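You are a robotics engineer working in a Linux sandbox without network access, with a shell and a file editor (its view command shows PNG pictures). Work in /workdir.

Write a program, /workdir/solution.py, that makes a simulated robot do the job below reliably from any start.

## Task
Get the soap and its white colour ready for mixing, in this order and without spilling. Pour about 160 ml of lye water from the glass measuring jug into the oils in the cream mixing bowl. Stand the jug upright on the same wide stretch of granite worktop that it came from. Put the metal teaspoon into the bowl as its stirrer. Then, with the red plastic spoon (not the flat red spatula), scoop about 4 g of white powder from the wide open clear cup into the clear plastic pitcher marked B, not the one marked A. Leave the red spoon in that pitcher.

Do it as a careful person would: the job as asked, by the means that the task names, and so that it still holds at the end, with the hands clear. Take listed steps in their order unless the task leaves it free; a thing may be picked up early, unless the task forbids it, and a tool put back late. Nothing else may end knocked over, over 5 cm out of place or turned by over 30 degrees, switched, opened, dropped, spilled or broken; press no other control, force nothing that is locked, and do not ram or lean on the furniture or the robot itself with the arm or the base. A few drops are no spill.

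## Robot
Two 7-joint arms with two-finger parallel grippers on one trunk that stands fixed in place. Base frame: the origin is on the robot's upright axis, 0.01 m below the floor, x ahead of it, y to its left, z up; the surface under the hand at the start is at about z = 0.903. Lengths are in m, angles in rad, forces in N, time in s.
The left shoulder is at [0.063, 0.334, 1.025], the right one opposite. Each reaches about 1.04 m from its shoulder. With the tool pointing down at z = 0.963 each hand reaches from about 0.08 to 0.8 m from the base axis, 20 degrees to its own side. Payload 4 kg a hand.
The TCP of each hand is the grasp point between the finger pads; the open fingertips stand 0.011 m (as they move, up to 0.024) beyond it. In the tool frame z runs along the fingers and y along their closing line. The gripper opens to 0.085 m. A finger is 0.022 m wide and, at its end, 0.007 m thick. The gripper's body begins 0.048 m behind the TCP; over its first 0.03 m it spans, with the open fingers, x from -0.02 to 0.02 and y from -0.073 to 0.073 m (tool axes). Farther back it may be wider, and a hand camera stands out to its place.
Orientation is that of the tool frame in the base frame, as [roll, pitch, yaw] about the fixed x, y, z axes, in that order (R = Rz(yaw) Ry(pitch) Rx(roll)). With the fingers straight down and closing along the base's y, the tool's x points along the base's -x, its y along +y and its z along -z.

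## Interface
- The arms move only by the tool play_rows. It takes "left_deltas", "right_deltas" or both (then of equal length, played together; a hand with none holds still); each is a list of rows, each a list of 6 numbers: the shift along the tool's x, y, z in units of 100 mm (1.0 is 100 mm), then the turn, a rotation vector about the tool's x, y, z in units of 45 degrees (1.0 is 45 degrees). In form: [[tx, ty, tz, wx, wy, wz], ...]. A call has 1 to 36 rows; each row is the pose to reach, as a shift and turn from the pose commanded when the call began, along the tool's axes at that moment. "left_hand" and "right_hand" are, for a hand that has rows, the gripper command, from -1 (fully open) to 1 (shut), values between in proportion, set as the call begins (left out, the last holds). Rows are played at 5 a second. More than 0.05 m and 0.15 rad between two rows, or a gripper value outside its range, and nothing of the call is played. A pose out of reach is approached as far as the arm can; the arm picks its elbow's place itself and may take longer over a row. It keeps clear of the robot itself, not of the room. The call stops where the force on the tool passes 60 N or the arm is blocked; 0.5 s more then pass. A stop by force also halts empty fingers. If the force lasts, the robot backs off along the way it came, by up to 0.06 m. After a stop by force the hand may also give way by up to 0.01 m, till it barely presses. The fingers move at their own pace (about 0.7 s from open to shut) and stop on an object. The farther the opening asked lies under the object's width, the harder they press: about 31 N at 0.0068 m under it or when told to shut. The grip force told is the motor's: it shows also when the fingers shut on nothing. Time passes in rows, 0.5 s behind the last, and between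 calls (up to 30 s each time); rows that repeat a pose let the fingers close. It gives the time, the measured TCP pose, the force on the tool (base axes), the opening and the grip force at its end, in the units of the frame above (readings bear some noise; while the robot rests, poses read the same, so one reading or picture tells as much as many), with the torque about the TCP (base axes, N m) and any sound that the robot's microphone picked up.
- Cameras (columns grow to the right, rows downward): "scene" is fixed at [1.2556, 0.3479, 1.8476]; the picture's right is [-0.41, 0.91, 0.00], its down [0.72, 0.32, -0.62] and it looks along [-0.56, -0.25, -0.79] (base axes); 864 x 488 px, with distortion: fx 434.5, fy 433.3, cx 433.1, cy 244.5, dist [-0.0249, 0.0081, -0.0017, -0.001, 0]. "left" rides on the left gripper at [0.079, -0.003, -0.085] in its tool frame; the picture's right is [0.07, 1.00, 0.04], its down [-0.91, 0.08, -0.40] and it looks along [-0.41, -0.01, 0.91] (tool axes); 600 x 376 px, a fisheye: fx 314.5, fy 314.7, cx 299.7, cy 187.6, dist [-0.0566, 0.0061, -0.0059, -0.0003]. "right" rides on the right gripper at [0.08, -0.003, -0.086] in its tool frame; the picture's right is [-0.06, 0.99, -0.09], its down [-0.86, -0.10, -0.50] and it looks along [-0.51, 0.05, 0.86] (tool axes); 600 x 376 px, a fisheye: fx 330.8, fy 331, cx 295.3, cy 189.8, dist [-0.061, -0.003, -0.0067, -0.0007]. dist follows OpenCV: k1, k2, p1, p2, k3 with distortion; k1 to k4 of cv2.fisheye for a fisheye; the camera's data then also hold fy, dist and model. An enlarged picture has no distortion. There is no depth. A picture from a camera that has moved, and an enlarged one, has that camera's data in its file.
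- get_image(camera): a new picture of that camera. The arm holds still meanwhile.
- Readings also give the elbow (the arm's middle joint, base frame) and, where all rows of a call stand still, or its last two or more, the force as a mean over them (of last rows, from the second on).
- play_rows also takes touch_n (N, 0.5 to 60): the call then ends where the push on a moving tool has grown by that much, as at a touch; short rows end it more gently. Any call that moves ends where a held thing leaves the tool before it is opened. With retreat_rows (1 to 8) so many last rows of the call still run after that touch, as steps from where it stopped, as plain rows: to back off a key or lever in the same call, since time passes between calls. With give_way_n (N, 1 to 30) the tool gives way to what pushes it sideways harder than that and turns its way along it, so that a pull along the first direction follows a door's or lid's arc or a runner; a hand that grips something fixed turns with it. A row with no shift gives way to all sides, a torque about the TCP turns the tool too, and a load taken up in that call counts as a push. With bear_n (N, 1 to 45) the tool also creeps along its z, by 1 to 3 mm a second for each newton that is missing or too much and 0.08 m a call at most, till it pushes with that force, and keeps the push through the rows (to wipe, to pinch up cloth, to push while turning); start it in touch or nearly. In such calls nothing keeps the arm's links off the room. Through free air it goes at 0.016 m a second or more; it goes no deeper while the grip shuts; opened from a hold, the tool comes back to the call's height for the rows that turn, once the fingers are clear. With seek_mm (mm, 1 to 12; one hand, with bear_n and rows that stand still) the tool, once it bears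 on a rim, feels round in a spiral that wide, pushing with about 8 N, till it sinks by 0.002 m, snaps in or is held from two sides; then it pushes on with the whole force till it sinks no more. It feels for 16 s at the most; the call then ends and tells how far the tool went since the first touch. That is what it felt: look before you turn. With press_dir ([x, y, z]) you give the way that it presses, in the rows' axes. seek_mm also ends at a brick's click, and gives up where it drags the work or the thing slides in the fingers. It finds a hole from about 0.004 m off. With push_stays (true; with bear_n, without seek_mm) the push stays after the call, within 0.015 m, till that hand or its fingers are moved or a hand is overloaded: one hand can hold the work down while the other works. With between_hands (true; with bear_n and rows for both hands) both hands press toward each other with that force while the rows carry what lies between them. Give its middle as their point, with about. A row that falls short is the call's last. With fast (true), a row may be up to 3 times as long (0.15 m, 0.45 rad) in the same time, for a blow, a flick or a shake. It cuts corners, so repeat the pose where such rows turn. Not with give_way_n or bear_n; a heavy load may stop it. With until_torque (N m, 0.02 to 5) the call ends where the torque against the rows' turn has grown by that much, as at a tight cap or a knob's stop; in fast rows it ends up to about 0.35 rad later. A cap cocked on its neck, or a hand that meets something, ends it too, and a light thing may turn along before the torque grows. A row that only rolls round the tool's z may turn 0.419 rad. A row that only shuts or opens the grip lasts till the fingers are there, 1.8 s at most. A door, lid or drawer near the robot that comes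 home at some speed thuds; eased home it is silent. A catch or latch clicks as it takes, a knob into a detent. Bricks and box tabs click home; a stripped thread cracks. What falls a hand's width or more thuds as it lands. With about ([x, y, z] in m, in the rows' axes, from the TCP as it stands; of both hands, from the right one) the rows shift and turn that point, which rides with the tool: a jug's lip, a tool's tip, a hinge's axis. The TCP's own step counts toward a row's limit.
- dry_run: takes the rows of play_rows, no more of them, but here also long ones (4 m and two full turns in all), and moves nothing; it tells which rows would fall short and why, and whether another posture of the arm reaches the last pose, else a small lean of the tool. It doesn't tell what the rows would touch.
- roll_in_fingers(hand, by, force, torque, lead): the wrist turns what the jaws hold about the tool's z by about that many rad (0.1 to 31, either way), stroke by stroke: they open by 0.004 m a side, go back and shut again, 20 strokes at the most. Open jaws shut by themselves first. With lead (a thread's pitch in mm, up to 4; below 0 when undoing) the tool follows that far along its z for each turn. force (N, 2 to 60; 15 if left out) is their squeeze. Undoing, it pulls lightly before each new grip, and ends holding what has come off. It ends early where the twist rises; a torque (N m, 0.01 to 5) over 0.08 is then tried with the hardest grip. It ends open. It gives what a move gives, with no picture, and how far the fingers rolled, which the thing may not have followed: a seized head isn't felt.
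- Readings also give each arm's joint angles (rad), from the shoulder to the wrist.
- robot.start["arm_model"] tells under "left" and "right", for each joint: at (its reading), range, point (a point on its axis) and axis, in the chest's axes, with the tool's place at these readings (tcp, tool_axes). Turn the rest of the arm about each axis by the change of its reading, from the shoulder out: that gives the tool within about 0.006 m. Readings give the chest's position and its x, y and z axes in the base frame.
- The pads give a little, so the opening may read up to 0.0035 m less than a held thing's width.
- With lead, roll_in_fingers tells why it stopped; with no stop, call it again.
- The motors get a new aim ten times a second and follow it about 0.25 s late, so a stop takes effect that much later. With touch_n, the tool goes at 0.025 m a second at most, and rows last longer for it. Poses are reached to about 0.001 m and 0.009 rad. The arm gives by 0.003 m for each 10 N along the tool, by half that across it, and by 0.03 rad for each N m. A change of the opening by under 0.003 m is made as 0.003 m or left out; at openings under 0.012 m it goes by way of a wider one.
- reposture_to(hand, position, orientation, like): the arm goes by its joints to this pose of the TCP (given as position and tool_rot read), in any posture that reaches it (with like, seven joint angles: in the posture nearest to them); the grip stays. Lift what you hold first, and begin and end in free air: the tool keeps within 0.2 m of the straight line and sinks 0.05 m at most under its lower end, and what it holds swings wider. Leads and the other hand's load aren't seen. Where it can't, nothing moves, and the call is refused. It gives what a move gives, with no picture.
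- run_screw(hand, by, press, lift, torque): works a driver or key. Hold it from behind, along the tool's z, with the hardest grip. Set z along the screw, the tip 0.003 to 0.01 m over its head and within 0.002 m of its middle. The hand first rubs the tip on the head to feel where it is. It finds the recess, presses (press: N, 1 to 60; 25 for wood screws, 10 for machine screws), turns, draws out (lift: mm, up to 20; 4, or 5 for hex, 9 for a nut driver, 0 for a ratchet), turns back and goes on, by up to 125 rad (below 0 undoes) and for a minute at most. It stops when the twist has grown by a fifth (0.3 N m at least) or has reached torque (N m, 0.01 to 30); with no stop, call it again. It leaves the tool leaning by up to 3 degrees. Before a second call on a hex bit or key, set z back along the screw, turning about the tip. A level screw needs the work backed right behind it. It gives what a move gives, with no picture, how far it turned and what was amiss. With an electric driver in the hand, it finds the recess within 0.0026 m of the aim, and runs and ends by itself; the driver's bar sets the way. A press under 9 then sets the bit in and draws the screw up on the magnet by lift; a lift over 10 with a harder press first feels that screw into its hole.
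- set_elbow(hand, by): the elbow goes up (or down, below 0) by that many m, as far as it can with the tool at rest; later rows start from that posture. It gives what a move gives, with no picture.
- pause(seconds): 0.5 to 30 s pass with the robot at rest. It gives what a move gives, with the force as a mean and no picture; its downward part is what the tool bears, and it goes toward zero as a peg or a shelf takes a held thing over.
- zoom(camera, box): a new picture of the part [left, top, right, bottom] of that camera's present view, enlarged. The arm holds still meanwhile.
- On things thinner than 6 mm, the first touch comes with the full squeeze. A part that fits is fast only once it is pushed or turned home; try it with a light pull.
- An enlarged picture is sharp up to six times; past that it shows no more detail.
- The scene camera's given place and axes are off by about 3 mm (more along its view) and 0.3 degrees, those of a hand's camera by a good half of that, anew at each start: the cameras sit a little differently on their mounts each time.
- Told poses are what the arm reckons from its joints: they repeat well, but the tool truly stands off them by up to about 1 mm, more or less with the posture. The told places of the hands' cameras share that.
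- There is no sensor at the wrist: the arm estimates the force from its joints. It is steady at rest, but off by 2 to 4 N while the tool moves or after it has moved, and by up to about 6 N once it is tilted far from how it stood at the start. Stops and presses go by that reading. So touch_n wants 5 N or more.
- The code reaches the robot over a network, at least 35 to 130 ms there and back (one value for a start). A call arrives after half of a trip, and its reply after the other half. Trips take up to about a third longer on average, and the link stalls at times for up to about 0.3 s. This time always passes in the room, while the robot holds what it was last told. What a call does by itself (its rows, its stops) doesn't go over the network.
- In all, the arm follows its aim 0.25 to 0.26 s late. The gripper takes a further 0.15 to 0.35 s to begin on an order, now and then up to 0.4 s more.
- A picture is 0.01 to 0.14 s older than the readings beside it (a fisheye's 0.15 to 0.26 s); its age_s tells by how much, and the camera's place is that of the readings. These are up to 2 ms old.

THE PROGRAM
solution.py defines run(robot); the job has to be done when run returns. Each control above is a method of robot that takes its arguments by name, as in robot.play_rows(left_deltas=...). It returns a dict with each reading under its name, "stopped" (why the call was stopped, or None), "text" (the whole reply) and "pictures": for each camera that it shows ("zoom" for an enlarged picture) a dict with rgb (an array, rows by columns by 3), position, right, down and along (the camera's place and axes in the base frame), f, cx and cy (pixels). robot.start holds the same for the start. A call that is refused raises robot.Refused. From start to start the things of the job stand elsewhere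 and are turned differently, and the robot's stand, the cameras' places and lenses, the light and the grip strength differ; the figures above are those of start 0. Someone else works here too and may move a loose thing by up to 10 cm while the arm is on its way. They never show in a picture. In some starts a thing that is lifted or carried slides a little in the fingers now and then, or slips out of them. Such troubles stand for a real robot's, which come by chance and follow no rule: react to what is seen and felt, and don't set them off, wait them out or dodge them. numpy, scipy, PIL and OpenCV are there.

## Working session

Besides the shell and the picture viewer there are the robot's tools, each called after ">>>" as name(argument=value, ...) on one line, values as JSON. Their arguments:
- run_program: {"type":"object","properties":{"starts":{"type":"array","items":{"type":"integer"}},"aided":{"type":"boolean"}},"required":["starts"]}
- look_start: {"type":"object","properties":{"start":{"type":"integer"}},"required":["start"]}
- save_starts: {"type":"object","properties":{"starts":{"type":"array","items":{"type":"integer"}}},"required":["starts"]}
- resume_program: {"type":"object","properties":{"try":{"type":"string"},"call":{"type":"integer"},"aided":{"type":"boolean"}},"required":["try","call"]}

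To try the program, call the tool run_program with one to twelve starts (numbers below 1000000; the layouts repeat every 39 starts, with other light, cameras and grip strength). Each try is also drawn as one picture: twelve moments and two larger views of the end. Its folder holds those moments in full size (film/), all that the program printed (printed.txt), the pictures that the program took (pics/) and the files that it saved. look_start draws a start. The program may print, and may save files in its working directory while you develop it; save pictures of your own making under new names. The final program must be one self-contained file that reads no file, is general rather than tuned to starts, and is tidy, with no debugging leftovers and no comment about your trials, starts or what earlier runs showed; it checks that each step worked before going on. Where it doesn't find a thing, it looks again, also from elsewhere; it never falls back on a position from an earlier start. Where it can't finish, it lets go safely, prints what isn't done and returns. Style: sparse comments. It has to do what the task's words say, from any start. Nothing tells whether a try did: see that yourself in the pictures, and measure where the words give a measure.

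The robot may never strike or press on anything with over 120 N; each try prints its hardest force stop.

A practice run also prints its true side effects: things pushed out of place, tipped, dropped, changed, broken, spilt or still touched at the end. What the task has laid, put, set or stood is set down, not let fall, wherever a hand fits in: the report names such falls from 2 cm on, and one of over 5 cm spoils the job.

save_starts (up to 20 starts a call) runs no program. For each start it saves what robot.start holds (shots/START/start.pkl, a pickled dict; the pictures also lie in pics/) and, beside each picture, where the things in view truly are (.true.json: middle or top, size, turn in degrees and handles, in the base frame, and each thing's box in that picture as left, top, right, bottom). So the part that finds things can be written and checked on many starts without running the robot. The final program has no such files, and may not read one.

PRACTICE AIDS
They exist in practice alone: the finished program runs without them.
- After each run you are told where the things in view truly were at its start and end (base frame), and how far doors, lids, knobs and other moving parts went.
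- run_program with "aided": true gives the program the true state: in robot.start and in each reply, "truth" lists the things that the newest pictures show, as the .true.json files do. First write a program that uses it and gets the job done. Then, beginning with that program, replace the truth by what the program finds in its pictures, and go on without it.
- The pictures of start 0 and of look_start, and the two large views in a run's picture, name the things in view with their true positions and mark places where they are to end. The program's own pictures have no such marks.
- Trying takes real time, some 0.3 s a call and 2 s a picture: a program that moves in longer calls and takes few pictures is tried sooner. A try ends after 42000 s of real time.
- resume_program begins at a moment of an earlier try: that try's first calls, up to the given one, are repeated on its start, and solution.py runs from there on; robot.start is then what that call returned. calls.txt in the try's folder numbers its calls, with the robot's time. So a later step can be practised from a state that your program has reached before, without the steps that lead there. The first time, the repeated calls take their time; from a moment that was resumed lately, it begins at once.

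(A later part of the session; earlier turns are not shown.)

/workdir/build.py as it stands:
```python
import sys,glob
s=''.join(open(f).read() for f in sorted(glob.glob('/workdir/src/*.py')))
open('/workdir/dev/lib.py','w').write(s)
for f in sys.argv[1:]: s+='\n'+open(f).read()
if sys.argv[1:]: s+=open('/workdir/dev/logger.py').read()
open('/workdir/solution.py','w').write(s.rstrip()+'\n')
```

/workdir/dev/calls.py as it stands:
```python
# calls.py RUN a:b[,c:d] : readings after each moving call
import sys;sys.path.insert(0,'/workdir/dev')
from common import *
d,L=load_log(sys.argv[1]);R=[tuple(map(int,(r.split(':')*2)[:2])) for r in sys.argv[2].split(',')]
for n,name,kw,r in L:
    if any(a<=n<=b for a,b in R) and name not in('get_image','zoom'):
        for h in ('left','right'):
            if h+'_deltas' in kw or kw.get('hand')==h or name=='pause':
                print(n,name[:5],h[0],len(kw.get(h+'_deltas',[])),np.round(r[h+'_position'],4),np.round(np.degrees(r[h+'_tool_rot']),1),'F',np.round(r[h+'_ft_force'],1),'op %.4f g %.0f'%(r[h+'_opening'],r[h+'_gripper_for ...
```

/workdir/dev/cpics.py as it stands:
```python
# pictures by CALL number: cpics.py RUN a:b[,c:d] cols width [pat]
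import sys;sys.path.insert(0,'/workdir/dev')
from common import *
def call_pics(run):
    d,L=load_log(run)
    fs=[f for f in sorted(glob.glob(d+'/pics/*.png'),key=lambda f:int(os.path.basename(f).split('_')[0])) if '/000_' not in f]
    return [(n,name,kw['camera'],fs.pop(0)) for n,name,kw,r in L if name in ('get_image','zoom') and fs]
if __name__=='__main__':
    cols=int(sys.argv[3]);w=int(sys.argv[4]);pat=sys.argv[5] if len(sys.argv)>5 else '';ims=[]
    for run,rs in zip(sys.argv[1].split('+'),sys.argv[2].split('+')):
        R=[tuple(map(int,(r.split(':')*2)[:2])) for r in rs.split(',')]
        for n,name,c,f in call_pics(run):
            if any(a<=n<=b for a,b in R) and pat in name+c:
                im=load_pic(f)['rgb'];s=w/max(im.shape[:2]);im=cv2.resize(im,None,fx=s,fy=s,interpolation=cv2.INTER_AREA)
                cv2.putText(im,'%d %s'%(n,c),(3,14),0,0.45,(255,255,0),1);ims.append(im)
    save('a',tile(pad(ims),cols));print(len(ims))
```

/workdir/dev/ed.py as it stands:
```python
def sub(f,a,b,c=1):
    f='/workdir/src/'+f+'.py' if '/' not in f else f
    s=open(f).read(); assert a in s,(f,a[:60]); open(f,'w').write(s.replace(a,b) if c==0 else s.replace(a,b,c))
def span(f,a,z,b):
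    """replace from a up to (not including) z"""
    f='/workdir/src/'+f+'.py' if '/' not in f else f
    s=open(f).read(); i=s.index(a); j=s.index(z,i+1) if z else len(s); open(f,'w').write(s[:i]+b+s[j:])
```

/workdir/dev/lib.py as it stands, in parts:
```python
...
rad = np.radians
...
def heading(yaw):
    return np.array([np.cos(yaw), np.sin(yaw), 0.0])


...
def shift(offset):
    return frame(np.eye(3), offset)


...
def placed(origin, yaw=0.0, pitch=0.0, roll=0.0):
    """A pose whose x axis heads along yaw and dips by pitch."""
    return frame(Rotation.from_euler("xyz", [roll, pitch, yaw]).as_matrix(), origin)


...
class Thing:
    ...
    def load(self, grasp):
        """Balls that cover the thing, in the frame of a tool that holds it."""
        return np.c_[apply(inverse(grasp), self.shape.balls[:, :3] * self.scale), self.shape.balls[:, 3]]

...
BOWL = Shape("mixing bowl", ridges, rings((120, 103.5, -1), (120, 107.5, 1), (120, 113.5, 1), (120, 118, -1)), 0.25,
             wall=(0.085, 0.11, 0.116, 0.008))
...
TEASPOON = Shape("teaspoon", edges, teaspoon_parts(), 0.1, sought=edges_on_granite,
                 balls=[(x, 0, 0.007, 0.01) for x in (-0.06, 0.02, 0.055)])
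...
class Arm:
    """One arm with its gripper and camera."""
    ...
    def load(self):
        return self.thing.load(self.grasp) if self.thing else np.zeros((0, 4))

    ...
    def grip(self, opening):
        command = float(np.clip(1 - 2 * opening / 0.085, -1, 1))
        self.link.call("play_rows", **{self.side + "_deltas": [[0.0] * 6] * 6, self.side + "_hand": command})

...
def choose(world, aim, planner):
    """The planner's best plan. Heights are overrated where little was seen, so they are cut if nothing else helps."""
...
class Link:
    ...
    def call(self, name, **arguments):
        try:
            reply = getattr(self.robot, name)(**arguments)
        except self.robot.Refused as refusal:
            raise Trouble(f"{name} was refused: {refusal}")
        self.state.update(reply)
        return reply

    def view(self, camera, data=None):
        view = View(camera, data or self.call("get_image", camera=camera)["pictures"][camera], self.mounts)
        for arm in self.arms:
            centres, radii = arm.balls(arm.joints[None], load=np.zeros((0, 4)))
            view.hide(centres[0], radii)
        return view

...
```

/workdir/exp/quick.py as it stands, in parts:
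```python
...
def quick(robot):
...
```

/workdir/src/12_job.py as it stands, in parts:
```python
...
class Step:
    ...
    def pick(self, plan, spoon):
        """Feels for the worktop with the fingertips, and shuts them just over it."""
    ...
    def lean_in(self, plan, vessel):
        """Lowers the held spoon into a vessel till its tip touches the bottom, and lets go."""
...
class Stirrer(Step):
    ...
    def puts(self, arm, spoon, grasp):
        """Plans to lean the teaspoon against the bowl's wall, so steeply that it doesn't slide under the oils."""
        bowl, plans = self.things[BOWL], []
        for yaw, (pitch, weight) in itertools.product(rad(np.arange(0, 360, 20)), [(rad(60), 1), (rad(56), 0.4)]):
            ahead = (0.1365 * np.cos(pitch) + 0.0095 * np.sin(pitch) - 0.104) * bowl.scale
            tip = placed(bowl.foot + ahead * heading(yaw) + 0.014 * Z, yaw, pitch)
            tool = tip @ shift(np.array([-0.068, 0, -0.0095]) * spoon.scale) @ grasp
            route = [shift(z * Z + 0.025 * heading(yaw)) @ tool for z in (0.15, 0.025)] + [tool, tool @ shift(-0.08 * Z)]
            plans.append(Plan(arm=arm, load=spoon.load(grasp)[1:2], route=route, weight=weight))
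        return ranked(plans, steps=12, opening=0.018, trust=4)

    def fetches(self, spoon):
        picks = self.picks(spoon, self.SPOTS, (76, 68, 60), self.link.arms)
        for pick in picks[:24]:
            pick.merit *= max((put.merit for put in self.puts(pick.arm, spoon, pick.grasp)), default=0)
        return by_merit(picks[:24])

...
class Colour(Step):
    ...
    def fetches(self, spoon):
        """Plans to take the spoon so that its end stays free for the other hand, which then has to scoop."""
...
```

>>> run_program(starts=[19538,15600,3905,39,78,83,87,96], aided=true)

```text
start 19538: the program ran to its end; ended at 157 s after 67 calls; force stops 0; side effects: teaspoon is still touched; picture: runs/032_start19538/film.png
truly, at the start (base frame, m): glass measuring jug middle [0.373, -0.363, 0.94], turned 74.0 degrees; mixing bowl middle [0.411, -0.037, 0.948], turned 180.0 degrees; granite worktop top [0.608, -0.004, 0.888], turned -176.0 degrees; teaspoon middle [0.233, -0.016, 0.895], turned 71.0 degrees; plastic spoon middle [0.328, 0.374, 0.891], turned -154.0 degrees; clear powder cup middle [0.267, 0.228, 0.926], turned -141.0 degrees; plastic pitcher middle [0.5, 0.219, 0.957], turned 158.0 degrees
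truly, at the end (base frame, m): glass measuring jug middle [0.373, -0.363, 0.94], turned 74.0 degrees; mixing bowl middle [0.414, -0.037, 0.948], turned -179.0 degrees; granite worktop top [0.608, -0.004, 0.888], turned -176.0 degrees; teaspoon middle [0.472, -0.013, 0.964], turned -161.0 degrees; plastic spoon middle [0.328, 0.374, 0.891], turned -154.0 degrees; clear powder cup middle [0.267, 0.228, 0.926], turned -141.0 degrees; plastic pitcher middle [0.5, 0.219, 0.957], turned 158.0 degrees; small mica pot middle [0.757, -0.017, 0.909], turned -131.0 degrees; black glove middle [0.733, -0.267, 0.898], turned -76.0 degrees; top tool chest drawer middle [0.808, -0.039, 0.765], slid to 0.0 (shut 0.0, open 0.466); menthol jar middle [0.865, 0.145, 0.929], turned -149.0 degrees; green mica pouch middle [0.901, -0.05, 0.988], turned -57.0 degrees
truly, parts that move: top tool chest drawer slides from 0 (shut) to 466 (open) mm: 0 at the start, 0 to 0 on the way, 0 at the end
real 483 s | 8 0.0072

start 15600: the program ran to its end; ended at 160 s after 68 calls; force stops 0; side effects: teaspoon is still touched; picture: runs/032_start15600/film.png
truly, at the start (base frame, m): glass measuring jug middle [0.349, -0.442, 0.955], turned 67.0 degrees; mixing bowl middle [0.566, -0.107, 0.963], turned 175.0 degrees; granite worktop top [0.596, -0.14, 0.903], turned 175.0 degrees; teaspoon middle [0.468, 0.085, 0.91], turned -15.0 degrees; plastic spoon middle [0.189, -0.403, 0.906], turned 87.0 degrees; clear powder cup middle [0.301, 0.07, 0.941], turned -117.0 degrees; plastic pitcher middle [0.639, 0.156, 0.971], turned -163.0 degrees
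truly, at the end (base frame, m): glass measuring jug middle [0.349, -0.442, 0.955], turned 67.0 degrees; mixing bowl middle [0.566, -0.107, 0.963], turned 175.0 degrees; teaspoon middle [0.555, -0.046, 0.979], turned -79.0 degrees; plastic spoon middle [0.189, -0.403, 0.906], turned 87.0 degrees; clear powder cup middle [0.301, 0.07, 0.941], turned -117.0 degrees; plastic pitcher middle [0.639, 0.156, 0.971], turned -163.0 degrees; small mica pot middle [0.733, -0.198, 0.923], turned -155.0 degrees; menthol jar middle [0.867, -0.074, 0.944], turned -143.0 degrees; top tool chest drawer middle [0.788, -0.206, 0.78], slid to 0.0 (shut 0.0, open 0.466); green mica pouch middle [0.878, -0.199, 1.003], turned -77.0 degrees; clear cup lid middle [0.859, 0.111, 0.909], turned 178.0 degrees; wooden soap mould middle [0.643, 0.297, 0.947], turned 171.0 degrees; black glove middle [0.732, -0.397, 0.912], turned -39.0 degrees; gold jar lid middle [0.942, -0.029, 0.908], turned -148.0 degrees
truly, parts that move: top tool chest drawer slides from 0 (shut) to 466 (open) mm: 0 at the start, 0 to 0 on the way, 0 at the end; second tool chest drawer slides from 0 (shut) to 466 (open) mm: 0 at the start, 0 to 0 on the way, 0 at the end
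real 467 s | 8 0.0068

start 3905: the program ran to its end; ended at 69 s after 29 calls; force stops 0; side effects: teaspoon is still touched; picture: runs/032_start3905/film.png
truly, at the start (base frame, m): glass measuring jug middle [0.51, -0.36, 0.943], turned -50.0 degrees; mixing bowl middle [0.606, -0.07, 0.951], turned 179.0 degrees; teaspoon middle [0.429, 0.296, 0.898], turned -121.0 degrees; plastic spoon middle [0.311, -0.339, 0.894], turned 55.0 degrees; clear powder cup middle [0.295, 0.11, 0.929], turned -89.0 degrees; plastic pitcher middle [0.631, 0.175, 0.959], turned 85.0 degrees
truly, at the end (base frame, m): glass measuring jug middle [0.51, -0.36, 0.943], turned -50.0 degrees; mixing bowl middle [0.606, -0.07, 0.951], turned 179.0 degrees; granite worktop top [0.638, -0.1, 0.891], turned 179.0 degrees; teaspoon middle [0.682, -0.097, 0.959], turned 163.0 degrees; plastic spoon middle [0.311, -0.339, 0.894], turned 55.0 degrees; clear powder cup middle [0.295, 0.11, 0.929], turned -89.0 degrees; plastic pitcher middle [0.631, 0.175, 0.959], turned 85.0 degrees; small mica pot middle [0.778, -0.164, 0.912], turned 122.0 degrees; menthol jar middle [0.794, -0.012, 0.932], turned 131.0 degrees; black glove middle [0.687, -0.369, 0.901], turned -98.0 degrees; green mica pouch middle [0.95, -0.159, 0.991], turned -80.0 degrees; gold jar lid middle [0.956, 0.096, 0.897], turned -156.0 degrees; dropper cap middle [0.953, -0.32, 0.962], turned 179.0 degrees; peppermint oil bottle middle [0.953, -0.32, 0.935], turned 179.0 degrees; clear cup lid middle [0.885, 0.209, 0.898], turned 175.0 degrees; wooden soap mould middle [0.657, 0.341, 0.935], turned 179.0 degrees
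real 169 s | 2 0.0

start 39: the program ran to its end; ended at 157 s after 68 calls; force stops 0; side effects: teaspoon is still touched; picture: runs/032_start39/film.png
truly, at the start (base frame, m): glass measuring jug middle [0.349, -0.441, 0.955], turned 67.0 degrees; mixing bowl middle [0.566, -0.107, 0.963], turned 175.0 degrees; teaspoon middle [0.468, 0.085, 0.91], turned -15.0 degrees; plastic spoon middle [0.189, -0.402, 0.906], turned 87.0 degrees; clear powder cup middle [0.301, 0.07, 0.941], turned -117.0 degrees; plastic pitcher middle [0.639, 0.156, 0.971], turned -163.0 degrees
truly, at the end (base frame, m): glass measuring jug middle [0.349, -0.441, 0.955], turned 67.0 degrees; mixing bowl middle [0.566, -0.107, 0.963], turned 175.0 degrees; teaspoon middle [0.555, -0.046, 0.979], turned -80.0 degrees; plastic spoon middle [0.189, -0.402, 0.906], turned 87.0 degrees; clear powder cup middle [0.301, 0.07, 0.941], turned -117.0 degrees; plastic pitcher middle [0.639, 0.156, 0.971], turned -163.0 degrees; small mica pot middle [0.733, -0.198, 0.923], turned -155.0 degrees; menthol jar middle [0.867, -0.073, 0.944], turned -143.0 degrees; top tool chest drawer middle [0.788, -0.206, 0.78], slid to 0.0 (shut 0.0, open 0.466); green mica pouch middle [0.878, -0.199, 1.003], turned -77.0 degrees; clear cup lid middle [0.859, 0.111, 0.909], turned 178.0 degrees; wooden soap mould middle [0.643, 0.297, 0.947], turned 171.0 degrees; black glove middle [0.732, -0.396, 0.912], turned -39.0 degrees; gold jar lid middle [0.942, -0.028, 0.908], turned -148.0 degrees
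truly, parts that move: top tool chest drawer slides from 0 (shut) to 466 (open) mm: 0 at the start, 0 to 0 on the way, 0 at the end; second tool chest drawer slides from 0 (shut) to 466 (open) mm: 0 at the start, 0 to 0 on the way, 0 at the end
real 457 s | 8 0.0068

start 78: the program ran to its end; ended at 60 s after 24 calls; force stops 0; side effects: teaspoon was dropped, not set down; teaspoon was let fall 5 cm into its place; picture: runs/032_start78/film.png
truly, at the start (base frame, m): glass measuring jug middle [0.349, -0.441, 0.955], turned 67.0 degrees; mixing bowl middle [0.566, -0.107, 0.963], turned 175.0 degrees; teaspoon middle [0.468, 0.085, 0.91], turned -15.0 degrees; plastic spoon middle [0.189, -0.402, 0.906], turned 87.0 degrees; clear powder cup middle [0.301, 0.07, 0.941], turned -117.0 degrees; plastic pitcher middle [0.639, 0.156, 0.971], turned -163.0 degrees
truly, at the end (base frame, m): glass measuring jug middle [0.349, -0.441, 0.955], turned 67.0 degrees; mixing bowl middle [0.566, -0.107, 0.963], turned 175.0 degrees; teaspoon middle [0.568, -0.112, 0.915], turned -77.0 degrees; plastic spoon middle [0.189, -0.402, 0.906], turned 87.0 degrees; clear powder cup middle [0.301, 0.07, 0.941], turned -117.0 degrees; plastic pitcher middle [0.639, 0.156, 0.971], turned -163.0 degrees; small mica pot middle [0.733, -0.198, 0.923], turned -155.0 degrees; menthol jar middle [0.867, -0.073, 0.944], turned -143.0 degrees; clear cup lid middle [0.859, 0.111, 0.909], turned 178.0 degrees; wooden soap mould middle [0.643, 0.297, 0.947], turned 171.0 degrees; green mica pouch middle [0.878, -0.199, 1.003], turned -77.0 degrees; gold jar lid middle [0.942, -0.028, 0.908], turned -148.0 degrees; black glove middle [0.732, -0.396, 0.912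], turned -39.0 degrees
real 124 s | 1 0.0

start 83: the program ran to its end; ended at 96 s after 41 calls; force stops 0; side effects: the hand isn't clear of teaspoon; picture: runs/032_start83/film.png
truly, at the start (base frame, m): glass measuring jug middle [0.51, -0.36, 0.943], turned -50.0 degrees; mixing bowl middle [0.606, -0.07, 0.951], turned 179.0 degrees; teaspoon middle [0.429, 0.296, 0.898], turned -121.0 degrees; plastic spoon middle [0.311, -0.339, 0.894], turned 55.0 degrees; clear powder cup middle [0.295, 0.11, 0.929], turned -89.0 degrees; plastic pitcher middle [0.631, 0.175, 0.959], turned 85.0 degrees
truly, at the end (base frame, m): glass measuring jug middle [0.51, -0.36, 0.943], turned -50.0 degrees; mixing bowl middle [0.611, -0.072, 0.951], turned 178.0 degrees; teaspoon middle [0.681, -0.104, 0.958], turned 165.0 degrees; plastic spoon middle [0.311, -0.339, 0.894], turned 55.0 degrees; clear powder cup middle [0.295, 0.11, 0.929], turned -89.0 degrees; plastic pitcher middle [0.631, 0.175, 0.959], turned 85.0 degrees; small mica pot middle [0.778, -0.164, 0.912], turned 122.0 degrees; menthol jar middle [0.794, -0.012, 0.932], turned 131.0 degrees; black glove middle [0.687, -0.369, 0.901], turned -98.0 degrees; green mica pouch middle [0.95, -0.159, 0.991], turned -80.0 degrees; gold jar lid middle [0.956, 0.096, 0.897], turned -156.0 degrees; dropper cap middle [0.953, -0.32, 0.962], turned 179.0 degrees; peppermint oil bottle middle [0.953, -0.32, 0.935], turned 179.0 degrees; clear cup lid middle [0.885, 0.209, 0.898], turned 175.0 degrees; wooden soap mould middle [0.657, 0.341, 0.935], turned 179.0 degrees
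real 370 s | 4 0.0

start 87: the program ran to its end; ended at 154 s after 66 calls; force stops 0; side effects: teaspoon is still touched; picture: runs/032_start87/film.png
truly, at the start (base frame, m): glass measuring jug middle [0.501, -0.227, 0.948], turned 27.0 degrees; mixing bowl middle [0.589, 0.02, 0.957], turned -174.0 degrees; teaspoon middle [0.349, 0.351, 0.903], turned -163.0 degrees; plastic spoon middle [0.349, -0.22, 0.899], turned 132.0 degrees; clear powder cup middle [0.352, 0.049, 0.935], turned -94.0 degrees; plastic pitcher middle [0.6, 0.26, 0.965], turned -166.0 degrees
truly, at the end (base frame, m): glass measuring jug middle [0.501, -0.227, 0.948], turned 27.0 degrees; mixing bowl middle [0.589, 0.02, 0.957], turned -174.0 degrees; granite worktop top [0.624, -0.005, 0.896], turned -174.0 degrees; teaspoon middle [0.636, -0.019, 0.973], turned 141.0 degrees; plastic spoon middle [0.349, -0.22, 0.899], turned 132.0 degrees; clear powder cup middle [0.352, 0.049, 0.935], turned -94.0 degrees; plastic pitcher middle [0.6, 0.26, 0.965], turned -166.0 degrees; small mica pot middle [0.791, -0.011, 0.917], turned -172.0 degrees; menthol jar middle [0.797, 0.098, 0.937], turned -129.0 degrees; green mica pouch middle [0.905, 0.052, 0.997], turned -119.0 degrees; black glove middle [0.736, -0.265, 0.906], turned -91.0 degrees; dropper cap middle [0.966, -0.185, 0.968], turned -174.0 degrees; peppermint oil bottle middle [0.966, -0.185, 0.941], turned -174.0 degrees; gold jar lid middle [0.952, 0.214, 0.902], turned 172.0 degrees; clear cup lid middle [0.86, 0.35, 0.903], turned -159.0 degrees
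real 543 s | 8 0.0064

start 96: the program ran to its end; ended at 151 s after 65 calls; force stops 0; side effects: teaspoon is still touched; picture: runs/032_start96/film.png
truly, at the start (base frame, m): glass measuring jug middle [0.302, -0.252, 0.94], turned -164.0 degrees; mixing bowl middle [0.57, 0.012, 0.949], turned -176.0 degrees; teaspoon middle [0.195, 0.378, 0.896], turned -109.0 degrees; plastic spoon middle [0.414, 0.025, 0.892], turned 95.0 degrees; clear powder cup middle [0.284, -0.043, 0.927], turned 153.0 degrees; plastic pitcher middle [0.635, 0.267, 0.957], turned 3.0 degrees; kitchen roll middle [0.345, 0.563, 1.005], turned -170.0 degrees
truly, at the end (base frame, m): glass measuring jug middle [0.302, -0.252, 0.94], turned -164.0 degrees; mixing bowl middle [0.571, 0.011, 0.949], turned -176.0 degrees; granite worktop top [0.604, -0.015, 0.889], turned -176.0 degrees; teaspoon middle [0.628, -0.009, 0.964], turned 160.0 degrees; plastic spoon middle [0.414, 0.025, 0.892], turned 95.0 degrees; clear powder cup middle [0.284, -0.043, 0.927], turned 153.0 degrees; plastic pitcher middle [0.635, 0.267, 0.957], turned 3.0 degrees; small mica pot middle [0.736, -0.093, 0.909], turned -124.0 degrees; tub lid middle [0.866, -0.11, 0.995], turned 36.0 degrees; menthol jar middle [0.87, 0.073, 0.93], turned 157.0 degrees; shea butter tub middle [0.866, -0.11, 0.944], turned 36.0 degrees; black glove middle [0.697, -0.279, 0.899], turned -127.0 degrees; green mica pouch middle [0.967, -0.036, 0.988], turned -99.0 degrees; gold jar lid middle [0.929, 0.181, 0.895], turned 153.0 degrees; dropper cap middle [0.936, -0.206, 0.96], turned -176.0 degrees; peppermint oil bottle middle [0.936, -0.206, 0.933], turned -176.0 degrees
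real 490 s | 8 0.0071
```

```bash
cd /workdir; for d in runs/032*; do echo "$d: $(grep -h '^6[0-9](' $d/out.txt | tail -1)"; done; python3 dev/calls.py 032_start78 17:24;  python3 dev/calls.py 032_start3905 15:29
```

```text
runs/032_start15600: 67(0.2,-10.3,6.8) 67(1.1,-10.6,6.8) 67(1.8,-11.2,6.8) 70(-1.6,-10.8,6.8) 70(0.4,-10.9,6.8) 70(2.5,-11.0,6.8) 64(-0.1,-10.1,6.8) 64(-1.8,-9.6,6.8)
runs/032_start19538: 67(-3.2,-8.8,6.8) 67(-0.9,-8.6,6.8) 67(2.2,-8.7,6.8) 70(0.8,-8.9,7.2) 70(-1.3,-8.9,7.2) 70(-2.1,-6.4,7.2) 64(-0.1,-5.6,7.2) 64(-0.7,-5.4,7.2)
runs/032_start39: 67(0.2,-9.0,6.8) 67(1.1,-9.3,6.8) 67(1.8,-9.8,6.8) 70(-1.6,-9.0,6.8) 70(0.4,-9.3,6.8) 70(2.5,-9.6,6.8) 64(-0.1,-9.6,6.8) 64(-1.8,-9.4,6.8)
runs/032_start3905: 67(-0.6,-8.9,6.8) 67(1.5,-2.9,0.0)
runs/032_start78: 67(0.2,-9.9,0.0)
runs/032_start83: 67(-0.6,-7.0,6.8) 67(1.5,-6.8,6.8) 67(-1.5,-2.9,7.2) 70(0.0,-2.2,0.0)
runs/032_start87: 67(0.7,-5.5,7.1) 67(-0.4,-4.0,7.1) 67(0.4,-3.7,7.1) 70(1.7,-4.2,7.1) 70(2.8,-4.0,6.9) 70(1.7,-4.2,6.9) 64(1.3,-4.5,6.4) 64(-0.1,-4.4,6.4)
runs/032_start96: 67(0.4,-8.5,6.9) 67(-0.5,-5.9,7.1) 67(-1.6,-5.0,7.1) 70(-0.8,-5.4,7.1) 70(1.2,-5.5,7.1) 70(0.6,-5.6,7.1) 64(1.0,-5.3,7.1) 64(0.6,-5.2,7.1)
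17 repos r 0 [ 0.5591 -0.0682  1.1505] [-179.8  -55.9   99.8] F [ 1.6 -0.6 -0.9] op 0.0067 g 87  
18 play_ r 7 [ 0.5593 -0.068   1.0243] [-179.8  -55.9   99.8] F [-1.1 -0.6 -2.1] op 0.0067 g 87  
19 play_ r 6 [ 0.5543 -0.0459  0.9987] [179.7 -53.1 100.3] F [ 1.5 -0.1 -0.6] op 0.0067 g 87  
20 play_ r 14 [ 0.5541 -0.047   0.9892] [179.6 -53.2 100.4] F [-0.7 -3.  -0.6] op 0.0067 g 87 stopped in row 14  
21 play_ r 6 [ 0.5534 -0.0458  0.9893] [179.6 -53.2 100.4] F [ 0.6 -0.6 -0.1] op 0.0181 g 0  
22 pause l 0 [0.2351 0.3708 1.2812] [158.3 -18.3  25.7] F [ 0.5 -0.7 -0.6] op 0.0853 g 0  
22 pause r 0 [ 0.5534 -0.0458  0.9892] [179.6 -53.2 100.4] F [ 0.7 -0.6 -0.1] op 0.0181 g 0  
24 play_ r 6 [ 0.5534 -0.0458  0.9892] [179.6 -53.2 100.4] F [ 0.7 -0.6 -0.1] op 0.0000 g 71  
15 repos l 0 [0.6075 0.0556 1.1786] [140.1 -26.   40.9] F [-4.3  0.7 -0.4] op 0.0068 g 34  
16 repos l 0 [ 0.6429 -0.084   1.1378] [179.8 -56.  -19.9] F [-1.7  1.6 -1.4] op 0.0068 g 34  
17 play_ l 7 [ 0.6432 -0.0828  1.0119] [-179.5  -56.   -20.5] F [-3.2  0.5 -1.4] op 0.0068 g 34  
18 play_ l 6 [ 0.6642 -0.0912  0.9871] [179.8 -53.2 -19.6] F [-3.2  0.6 -2. ] op 0.0068 g 34  
19 play_ l 15 [ 0.6639 -0.0916  0.978 ] [179.9 -52.8 -19.6] F [-2.8  2.1 -1.3] op 0.0068 g 34 stopped in row 12  
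20 play_ l 6 [ 0.6651 -0.0916  0.9781] [179.9 -52.8 -19.7] F [-3.3  2.  -1.4] op 0.0181 g 0  
21 pause l 0 [ 0.6651 -0.0916  0.9781] [179.9 -52.8 -19.7] F [-3.3  2.  -1.4] op 0.0181 g 0  
21 pause r 0 [ 0.2482 -0.4015  1.2711] [-165.3  -32.     2.5] F [-0.3  0.7  0.8] op 0.0851 g 0  
23 play_ l 6 [ 0.6651 -0.0915  0.978 ] [179.9 -52.8 -20.2] F [-3.4  1.5 -2. ] op 0.0068 g 34  
24 play_ l 1 [ 0.6569 -0.0883  0.9899] [180.  -52.8 -20.2] F [-2.1  1.5 -0.7] op 0.0072 g 6  
25 play_ l 4 [ 0.663  -0.0908  0.9871] [179.7 -53.1 -19.6] F [-3.8  1.5 -1.9] op 0.0068 g 35  
26 play_ l 15 [ 0.6625 -0.0915  0.984 ] [179.7 -53.1 -19.6] F [-3.8  1.7 -0.5] op 0.0068 g 34 stopped in row 7 ( 
27 play_ l 6 [ 0.6625 -0.0915  0.984 ] [179.7 -53.1 -19.6] F [-3.6  1.8 -1.1] op 0.0181 g 0  
28 pause l 0 [ 0.6625 -0.0915  0.984 ] [179.7 -53.1 -19.6] F [-3.6  1.9 -1.1] op 0.0181 g 0  
28 pause r 0 [ 0.2482 -0.4015  1.2711] [-165.3  -32.     2.5] F [ 0.4 -0.2  0.9] op 0.0851 g 0  
29 play_ l 6 [ 0.663  -0.0905  0.9841] [179.7 -53.1 -19.6] F [-3.9  2.1 -1.2] op 0.0000 g 25  
```

```bash
cd /workdir && cat > dev/rel.py <<'EOF'
# force and give of the tool at every release of the teaspoon: rel.py RUNS
import sys,pickle,numpy as np
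from scipy.spatial.transform import Rotation as R
def log(run):
    f=open(f'/workdir/runs/{run}/log.pkl','rb');L=[]
    while 1:
        try:L.append(pickle.load(f))
        except EOFError:return L
for run in sys.argv[1:]:
    run=run.split('/')[-1];L=log(run);o=[]
    for i,(n,name,kw,rep) in enumerate(L[:-1]):
        if kw.get('touch_n')==4:
            s='left' if 'left_deltas' in kw else 'right';nx=L[i+1+(L[i+1][1]=='get_image')][3]
            z=R.from_euler('xyz',rep[s+'_tool_rot']).as_matrix()[:,2];out=z*[1,1,0];out/=np.linalg.norm(out);B=np.array([out,np.cross([0,0,1],out),[0,0,1]])
            F=B@(np.array(rep[s+'_ft_force'])-nx[s+'_ft_force']);d=B@(np.array(nx[s+'_position'])-rep[s+'_position'])*1000
            o.append('F%4.1f %4.1f %4.1f d%4.1f %4.1f %4.1f'%(*F,*d));g=rep[s+'_gripper_force']
    print(run,'g%.0f'%g if o else '',' | '.join(o[:3]))
EOF
python3 dev/rel.py runs/030* runs/031* runs/032*
```

```text
030_start11718 g49 F-0.6  0.4  0.1 d-0.9 -0.7  0.1 | F-0.6 -0.8  0.4 d-0.3  0.7  0.3
030_start15600 g40 F-0.4 -0.1  0.9 d 0.0  0.0  0.0 | F-0.8  0.1  1.5 d-0.0 -0.1 -1.1
030_start19538 g42 F 0.1  0.8  0.4 d 0.0  0.0  0.0 | F-0.3  0.1  1.4 d 0.0 -0.1  0.1
030_start23409 g42 F 0.4  0.0  1.7 d-0.5  0.2 -1.5 | F-0.5  1.3 -2.4 d 0.2  0.7  0.6
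030_start3905 g34 F-0.2 -0.1  0.4 d 0.3  0.3  0.1
030_start7816 g58 F 0.2 -0.2  0.6 d 0.0  0.0  0.0 | F-0.2 -0.3  1.1 d-0.2 -0.3 -0.2
031_start10007 g64 F-1.4 -1.6  0.6 d 0.6  1.3  0.0 | F-0.4  0.3  0.3 d 0.0 -0.1  0.0 | F 0.0 -0.1  0.5 d 0.1  0.0  0.0
031_start1017 g82 F-0.2 -0.1 -0.2 d 0.0  0.0  0.1 | F-0.0 -0.3  0.5 d 0.0  0.0  0.0 | F-0.1  0.1 -0.4 d-0.1  0.1 -0.1
031_start11718 g52 F 0.2 -0.4  1.2 d 1.2 -0.3  0.6 | F-0.2 -0.4  0.9 d 0.1 -0.1  0.0 | F 0.0  0.3  0.5 d 0.0  0.0  0.0
031_start15600 g43 F-1.3  0.0  0.5 d 1.1  0.1  0.3
031_start19538 g46 F-1.0  1.5  0.3 d 0.8  0.5  0.1 | F-0.4 -0.2 -0.2 d 0.0  0.0  0.1 | F-0.5  0.6  0.4 d-0.1 -0.2  0.0
031_start2032  
031_start23409 g46 F-0.4 -0.0 -0.1 d 0.9  0.3 -0.2 | F-0.3  0.4  1.0 d-0.4  0.7  0.2 | F-0.4 -0.2  0.4 d-0.0  0.4  0.0
031_start39 g21 F-2.4  0.2  0.7 d 1.6  0.4  0.1 | F-0.6  0.6  0.5 d 0.0  0.0  0.1 | F-0.4  0.1  0.2 d 0.0  0.0  0.1
031_start3905 g34 F 0.4 -0.7 -0.6 d 1.2 -0.7  0.1
031_start41 g34 F-0.3  0.4 -0.2 d 0.8  0.7  0.4 | F-0.1 -0.1  0.6 d 0.0  0.0  0.0 | F 0.1 -0.1  0.7 d-0.1  0.0  0.0
031_start46 g49 F-2.8  0.6  0.1 d 1.6  0.4  0.1 | F 0.0 -0.1  1.1 d 0.0  0.0  0.0 | F-0.3 -0.8  0.8 d-0.0  0.4 -0.1
031_start7816 g63 F-0.2  0.4  0.2 d 1.5 -0.2  0.0 | F 0.1 -0.1  1.6 d 0.0  0.0  0.0 | F-0.1 -0.1  0.2 d-0.0  0.1  0.1
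032_start15600 g43 F-0.6  0.0  0.7 d 1.1  0.0  0.0 | F 0.0 -0.3  0.1 d 0.1 -0.0  0.0 | F 0.0 -0.3  0.4 d 0.0  0.0  0.0
032_start19538 g46 F-1.6 -0.1  0.8 d 0.5  0.1  0.4 | F-0.2  0.6  1.1 d-0.1 -0.1  0.0 | F 0.1 -0.0  0.4 d 0.0  0.0  0.0
032_start39 g21 F-1.6 -0.2 -0.1 d 0.9 -0.1 -0.1 | F-0.6  0.0 -0.4 d-0.4  0.9  0.0 | F-0.1  0.0  0.1 d 0.0  0.0  0.0
032_start3905 g34 F 0.4  0.3  0.1 d 1.1  0.4  0.1 | F-0.2 -0.2  0.6 d 0.0  0.0  0.0
032_start78 g87 F-2.1  1.7 -0.5 d 1.3  0.5  0.1
032_start83 g89 F-1.5 -0.0 -0.2 d 0.1  0.1  0.2 | F-0.2 -0.2  1.0 d 0.1  0.1  0.0 | F-4.2  2.5  0.4 d 0.4  1.3  1.1
032_start87 g38 F-0.8  0.1 -0.2 d 0.0  0.0  0.0 | F-0.6  0.2  0.0 d 0.1 -0.1  0.2 | F 0.0  0.0  0.1 d 0.0  0.0  0.1
032_start96 g86 F 0.0 -0.6  0.4 d 0.3 -0.8  0.4 | F-0.8  0.0 -0.1 d 0.1  0.0  0.1 | F-2.9  0.0  1.5 d 1.4  0.4  0.2
```

```bash
cd /workdir && PYTHONPATH=dev:$PYTHONPATH python3 - <<'EOF'
from ed import *
span('12_job','''        """Plans to lean the teaspoon against the bowl's wall''','''            tool = tip @ shift(np.array([-0.068''','''        """Plans to lean the teaspoon on the bowl's rim, steeply enough not to slide. Its tip has to touch first."""
        bowl, plans = self.things[BOWL], []
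        for yaw, (pitch, out, weight) in itertools.product(rad(np.arange(0, 360, 20)), [(71, 0.048, 1), (66, 0.037, 0.3)]):
            tip = placed(bowl.foot - out * bowl.scale * heading(yaw) + 0.014 * Z, yaw, rad(pitch))
''')
EOF
sed -n '/def puts/,/return ranked/p' src/12_job.py
cat > exp/t5.py <<'EOF'

def run(robot):
    sight = quick(robot); st = Stirrer(sight); W = sight.world
    spoon, bowl = W.things[TEASPOON], W.things[BOWL]
    st.pick(choose(W, "take the teaspoon", lambda: st.fetches(spoon)), spoon)
    arm = st.holder
    plan = choose(W, "put", lambda: st.puts(arm, arm.thing, arm.grasp))
    def release(opening, back):
        sight.link.view(arm.side); arm.grip(opening); sight.link.view(arm.side); Arm.release(arm, opening, back)
    arm.release = release
    st.lean_in(plan, BOWL)
    sight.link.call('pause', seconds=20)
    sight.link.view(arm.side)
LIMIT = 1500
EOF
python3 build.py exp/trace.py exp/quick.py exp/t5.py
```

```text
    def puts(self, arm, spoon, grasp):
        """Plans to lean the teaspoon on the bowl's rim, steeply enough not to slide. Its tip has to touch first."""
        bowl, plans = self.things[BOWL], []
        for yaw, (pitch, out, weight) in itertools.product(rad(np.arange(0, 360, 20)), [(71, 0.048, 1), (66, 0.037, 0.3)]):
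            tip = placed(bowl.foot - out * bowl.scale * heading(yaw) + 0.014 * Z, yaw, rad(pitch))
            tool = tip @ shift(np.array([-0.068, 0, -0.0095]) * spoon.scale) @ grasp
            route = [shift(z * Z + 0.025 * heading(yaw)) @ tool for z in (0.15, 0.025)] + [tool, tool @ shift(-0.08 * Z)]
            plans.append(Plan(arm=arm, load=spoon.load(grasp)[1:2], route=route, weight=weight))
        return ranked(plans, steps=12, opening=0.018, trust=4)
```

>>> run_program(starts=[19538,15600,3905,39,78,83], aided=true)

```text
start 19538: the program ran to its end; ended at 90 s after 28 calls; force stops 0; side effects: teaspoon was let fall 4 cm into its place; picture: runs/033_start19538/film.png
truly, at the start (base frame, m): glass measuring jug middle [0.373, -0.363, 0.94], turned 74.0 degrees; mixing bowl middle [0.411, -0.037, 0.948], turned 180.0 degrees; granite worktop top [0.608, -0.004, 0.888], turned -176.0 degrees; teaspoon middle [0.233, -0.016, 0.895], turned 71.0 degrees; plastic spoon middle [0.328, 0.374, 0.891], turned -154.0 degrees; clear powder cup middle [0.267, 0.228, 0.926], turned -141.0 degrees; plastic pitcher middle [0.5, 0.219, 0.957], turned 158.0 degrees
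truly, at the end (base frame, m): glass measuring jug middle [0.373, -0.363, 0.94], turned 74.0 degrees; mixing bowl middle [0.411, -0.037, 0.948], turned 180.0 degrees; granite worktop top [0.608, -0.004, 0.888], turned -176.0 degrees; plastic spoon middle [0.328, 0.374, 0.891], turned -154.0 degrees; clear powder cup middle [0.267, 0.228, 0.926], turned -141.0 degrees; plastic pitcher middle [0.5, 0.219, 0.957], turned 158.0 degrees; small mica pot middle [0.757, -0.017, 0.909], turned -131.0 degrees; black glove middle [0.733, -0.267, 0.898], turned -76.0 degrees
truly, parts that move: top tool chest drawer slides from 0 (shut) to 466 (open) mm: 0 at the start, 0 to 0 on the way, 0 at the end
real 177 s |    [stopped] 21 play_rows stopped in row 13 (left hand): the force on the tool changed by as much as was asked; the commanded pose now lies on the row

start 15600: the program ran to its end; ended at 15 s after 4 calls; force stops 0; side effects: none; picture: runs/033_start15600/film.png
truly, at the start (base frame, m): glass measuring jug middle [0.349, -0.442, 0.955], turned 67.0 degrees; mixing bowl middle [0.566, -0.107, 0.963], turned 175.0 degrees; granite worktop top [0.596, -0.14, 0.903], turned 175.0 degrees; teaspoon middle [0.468, 0.085, 0.91], turned -15.0 degrees; plastic spoon middle [0.189, -0.403, 0.906], turned 87.0 degrees; clear powder cup middle [0.301, 0.07, 0.941], turned -117.0 degrees; plastic pitcher middle [0.639, 0.156, 0.971], turned -163.0 degrees
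truly, at the end (base frame, m): glass measuring jug middle [0.349, -0.442, 0.955], turned 67.0 degrees; mixing bowl middle [0.566, -0.107, 0.963], turned 175.0 degrees; granite worktop top [0.596, -0.14, 0.903], turned 175.0 degrees; teaspoon middle [0.468, 0.085, 0.91], turned -15.0 degrees; plastic spoon middle [0.189, -0.403, 0.906], turned 87.0 degrees; clear powder cup middle [0.301, 0.07, 0.941], turned -117.0 degrees; plastic pitcher middle [0.639, 0.156, 0.971], turned -163.0 degrees
real 19 s | <run_path>.Trouble: there is no way to take the teaspoon

start 3905: the program ran to its end; ended at 76 s after 25 calls; force stops 0; side effects: none; picture: runs/033_start3905/film.png
truly, at the start (base frame, m): glass measuring jug middle [0.51, -0.36, 0.943], turned -50.0 degrees; mixing bowl middle [0.606, -0.07, 0.951], turned 179.0 degrees; teaspoon middle [0.429, 0.296, 0.898], turned -121.0 degrees; plastic spoon middle [0.311, -0.339, 0.894], turned 55.0 degrees; clear powder cup middle [0.295, 0.11, 0.929], turned -89.0 degrees; plastic pitcher middle [0.631, 0.175, 0.959], turned 85.0 degrees
truly, at the end (base frame, m): glass measuring jug middle [0.51, -0.36, 0.943], turned -50.0 degrees; mixing bowl middle [0.606, -0.07, 0.951], turned 179.0 degrees; granite worktop top [0.638, -0.1, 0.891], turned 179.0 degrees; teaspoon middle [0.676, -0.096, 0.957], turned 160.0 degrees; plastic spoon middle [0.311, -0.339, 0.894], turned 55.0 degrees; clear powder cup middle [0.295, 0.11, 0.929], turned -89.0 degrees; plastic pitcher middle [0.631, 0.175, 0.959], turned 85.0 degrees; menthol jar middle [0.794, -0.012, 0.932], turned 131.0 degrees; small mica pot middle [0.778, -0.164, 0.912], turned 122.0 degrees; black glove middle [0.687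, -0.369, 0.901], turned -98.0 degrees; green mica pouch middle [0.95, -0.159, 0.991], turned -80.0 degrees; gold jar lid middle [0.956, 0.096, 0.897], turned -156.0 degrees; clear cup lid middle [0.885, 0.209, 0.898], turned 175.0 degrees; wooden soap mould middle [0.657, 0.341, 0.935], turned 179.0 degrees; dropper cap middle [0.953, -0.32, 0.962], turned 179.0 degrees; peppermint oil bottle middle [0.953, -0.32, 0.935], turned 179.0 degrees
real 141 s |    [stopped] 18 play_rows stopped in row 15 (left hand): the force on the tool changed by as much as was asked; the commanded pose now lies on the row

start 39: the program ran to its end; ended at 17 s after 4 calls; force stops 0; side effects: none; picture: runs/033_start39/film.png
truly, at the start (base frame, m): glass measuring jug middle [0.349, -0.441, 0.955], turned 67.0 degrees; mixing bowl middle [0.566, -0.107, 0.963], turned 175.0 degrees; teaspoon middle [0.468, 0.085, 0.91], turned -15.0 degrees; plastic spoon middle [0.189, -0.402, 0.906], turned 87.0 degrees; clear powder cup middle [0.301, 0.07, 0.941], turned -117.0 degrees; plastic pitcher middle [0.639, 0.156, 0.971], turned -163.0 degrees
truly, at the end (base frame, m): glass measuring jug middle [0.349, -0.441, 0.955], turned 67.0 degrees; mixing bowl middle [0.566, -0.107, 0.963], turned 175.0 degrees; teaspoon middle [0.468, 0.085, 0.91], turned -15.0 degrees; plastic spoon middle [0.189, -0.402, 0.906], turned 87.0 degrees; clear powder cup middle [0.301, 0.07, 0.941], turned -117.0 degrees; plastic pitcher middle [0.639, 0.156, 0.971], turned -163.0 degrees
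real 20 s | <run_path>.Trouble: there is no way to take the teaspoon

start 78: the program ran to its end; ended at 17 s after 4 calls; force stops 0; side effects: none; picture: runs/033_start78/film.png
truly, at the start (base frame, m): glass measuring jug middle [0.349, -0.441, 0.955], turned 67.0 degrees; mixing bowl middle [0.566, -0.107, 0.963], turned 175.0 degrees; teaspoon middle [0.468, 0.085, 0.91], turned -15.0 degrees; plastic spoon middle [0.189, -0.402, 0.906], turned 87.0 degrees; clear powder cup middle [0.301, 0.07, 0.941], turned -117.0 degrees; plastic pitcher middle [0.639, 0.156, 0.971], turned -163.0 degrees
truly, at the end (base frame, m): glass measuring jug middle [0.349, -0.441, 0.955], turned 67.0 degrees; mixing bowl middle [0.566, -0.107, 0.963], turned 175.0 degrees; teaspoon middle [0.468, 0.085, 0.91], turned -15.0 degrees; plastic spoon middle [0.189, -0.402, 0.906], turned 87.0 degrees; clear powder cup middle [0.301, 0.07, 0.941], turned -117.0 degrees; plastic pitcher middle [0.639, 0.156, 0.971], turned -163.0 degrees
real 22 s | <run_path>.Trouble: there is no way to take the teaspoon

start 83: the program ran to its end; ended at 78 s after 25 calls; force stops 0; side effects: none; picture: runs/033_start83/film.png
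truly, at the start (base frame, m): glass measuring jug middle [0.51, -0.36, 0.943], turned -50.0 degrees; mixing bowl middle [0.606, -0.07, 0.951], turned 179.0 degrees; teaspoon middle [0.429, 0.296, 0.898], turned -121.0 degrees; plastic spoon middle [0.311, -0.339, 0.894], turned 55.0 degrees; clear powder cup middle [0.295, 0.11, 0.929], turned -89.0 degrees; plastic pitcher middle [0.631, 0.175, 0.959], turned 85.0 degrees
truly, at the end (base frame, m): glass measuring jug middle [0.51, -0.36, 0.943], turned -50.0 degrees; mixing bowl middle [0.606, -0.07, 0.951], turned 179.0 degrees; teaspoon middle [0.678, -0.094, 0.957], turned 160.0 degrees; plastic spoon middle [0.311, -0.339, 0.894], turned 55.0 degrees; clear powder cup middle [0.295, 0.11, 0.929], turned -89.0 degrees; plastic pitcher middle [0.631, 0.175, 0.959], turned 85.0 degrees; menthol jar middle [0.794, -0.012, 0.932], turned 131.0 degrees; small mica pot middle [0.778, -0.164, 0.912], turned 122.0 degrees; black glove middle [0.687, -0.369, 0.901], turned -98.0 degrees; green mica pouch middle [0.95, -0.159, 0.991], turned -80.0 degrees; gold jar lid middle [0.956, 0.096, 0.897], turned -156.0 degrees; clear cup lid middle [0.885, 0.209, 0.898], turned 175.0 degrees; wooden soap mould middle [0.657, 0.341, 0.935], turned 179.0 degrees; dropper cap middle [0.953, -0.32, 0.962], turned 179.0 degrees; peppermint oil bottle middle [0.953, -0.32, 0.935], turned 179.0 degrees
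real 165 s |    [stopped] 18 play_rows stopped in row 13 (left hand): the force on the tool changed by as much as was asked; the commanded pose now lies on the row
```

```bash
cd /workdir; python3 dev/rel.py runs/033*; python3 dev/calls.py 033_start19538 19:28; python3 dev/cpics.py 033_start19538 19:29 3 520; cp v/a.png v/b.png; python3 dev/cpics.py 033_start83 16:26 3 520;  python3 -c "
import cv2,numpy as np
cv2.imwrite('v/a.png',np.vstack([cv2.imread('v/b.png'),cv2.imread('v/a.png')]))"
```

```text
033_start15600  
033_start19538 g46 F-0.2  1.2  0.7 d 0.0  0.1  0.1
033_start39  
033_start3905 g35 F-0.5  0.1  0.7 d 0.0  0.0  0.1
033_start78  
033_start83 g88 F 0.2  0.2  1.0 d 0.0  0.0  0.0
19 repos l 0 [ 0.4433 -0.0255  1.1384] [-179.9  -49.    19.7] F [-0.5  1.3 -2. ] op 0.0068 g 46  
20 play_ l 17 [ 0.4659 -0.0165  0.9877] [-179.8  -49.1   20.1] F [-2.3  0.9 -0.8] op 0.0068 g 47  
21 play_ l 14 [ 0.466  -0.0171  0.9786] [-179.8  -49.1   20.1] F [-0.2  1.1  1.2] op 0.0068 g 46 stopped in row 13  
23 play_ l 6 [ 0.466  -0.017   0.9787] [179.8 -48.7  20.4] F [0.4 0.  0.5] op 0.0180 g 0  
25 play_ l 6 [ 0.466  -0.017   0.9787] [179.8 -48.7  20.4] F [ 0.4 -0.1  0.5] op 0.0180 g 0  
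26 play_ l 7 [ 0.4091 -0.0375  1.0311] [179.8 -48.7  20.4] F [-0.4  0.6 -0.8] op 0.0180 g 0  
27 pause l 0 [ 0.4091 -0.0376  1.0312] [179.8 -48.7  20.4] F [-0.1  0.7 -0.6] op 0.0180 g 0  
27 pause r 0 [ 0.2406 -0.3719  1.2787] [-162.3  -21.   -26.6] F [2.1 2.1 0.6] op 0.0853 g 0  
3
3
```

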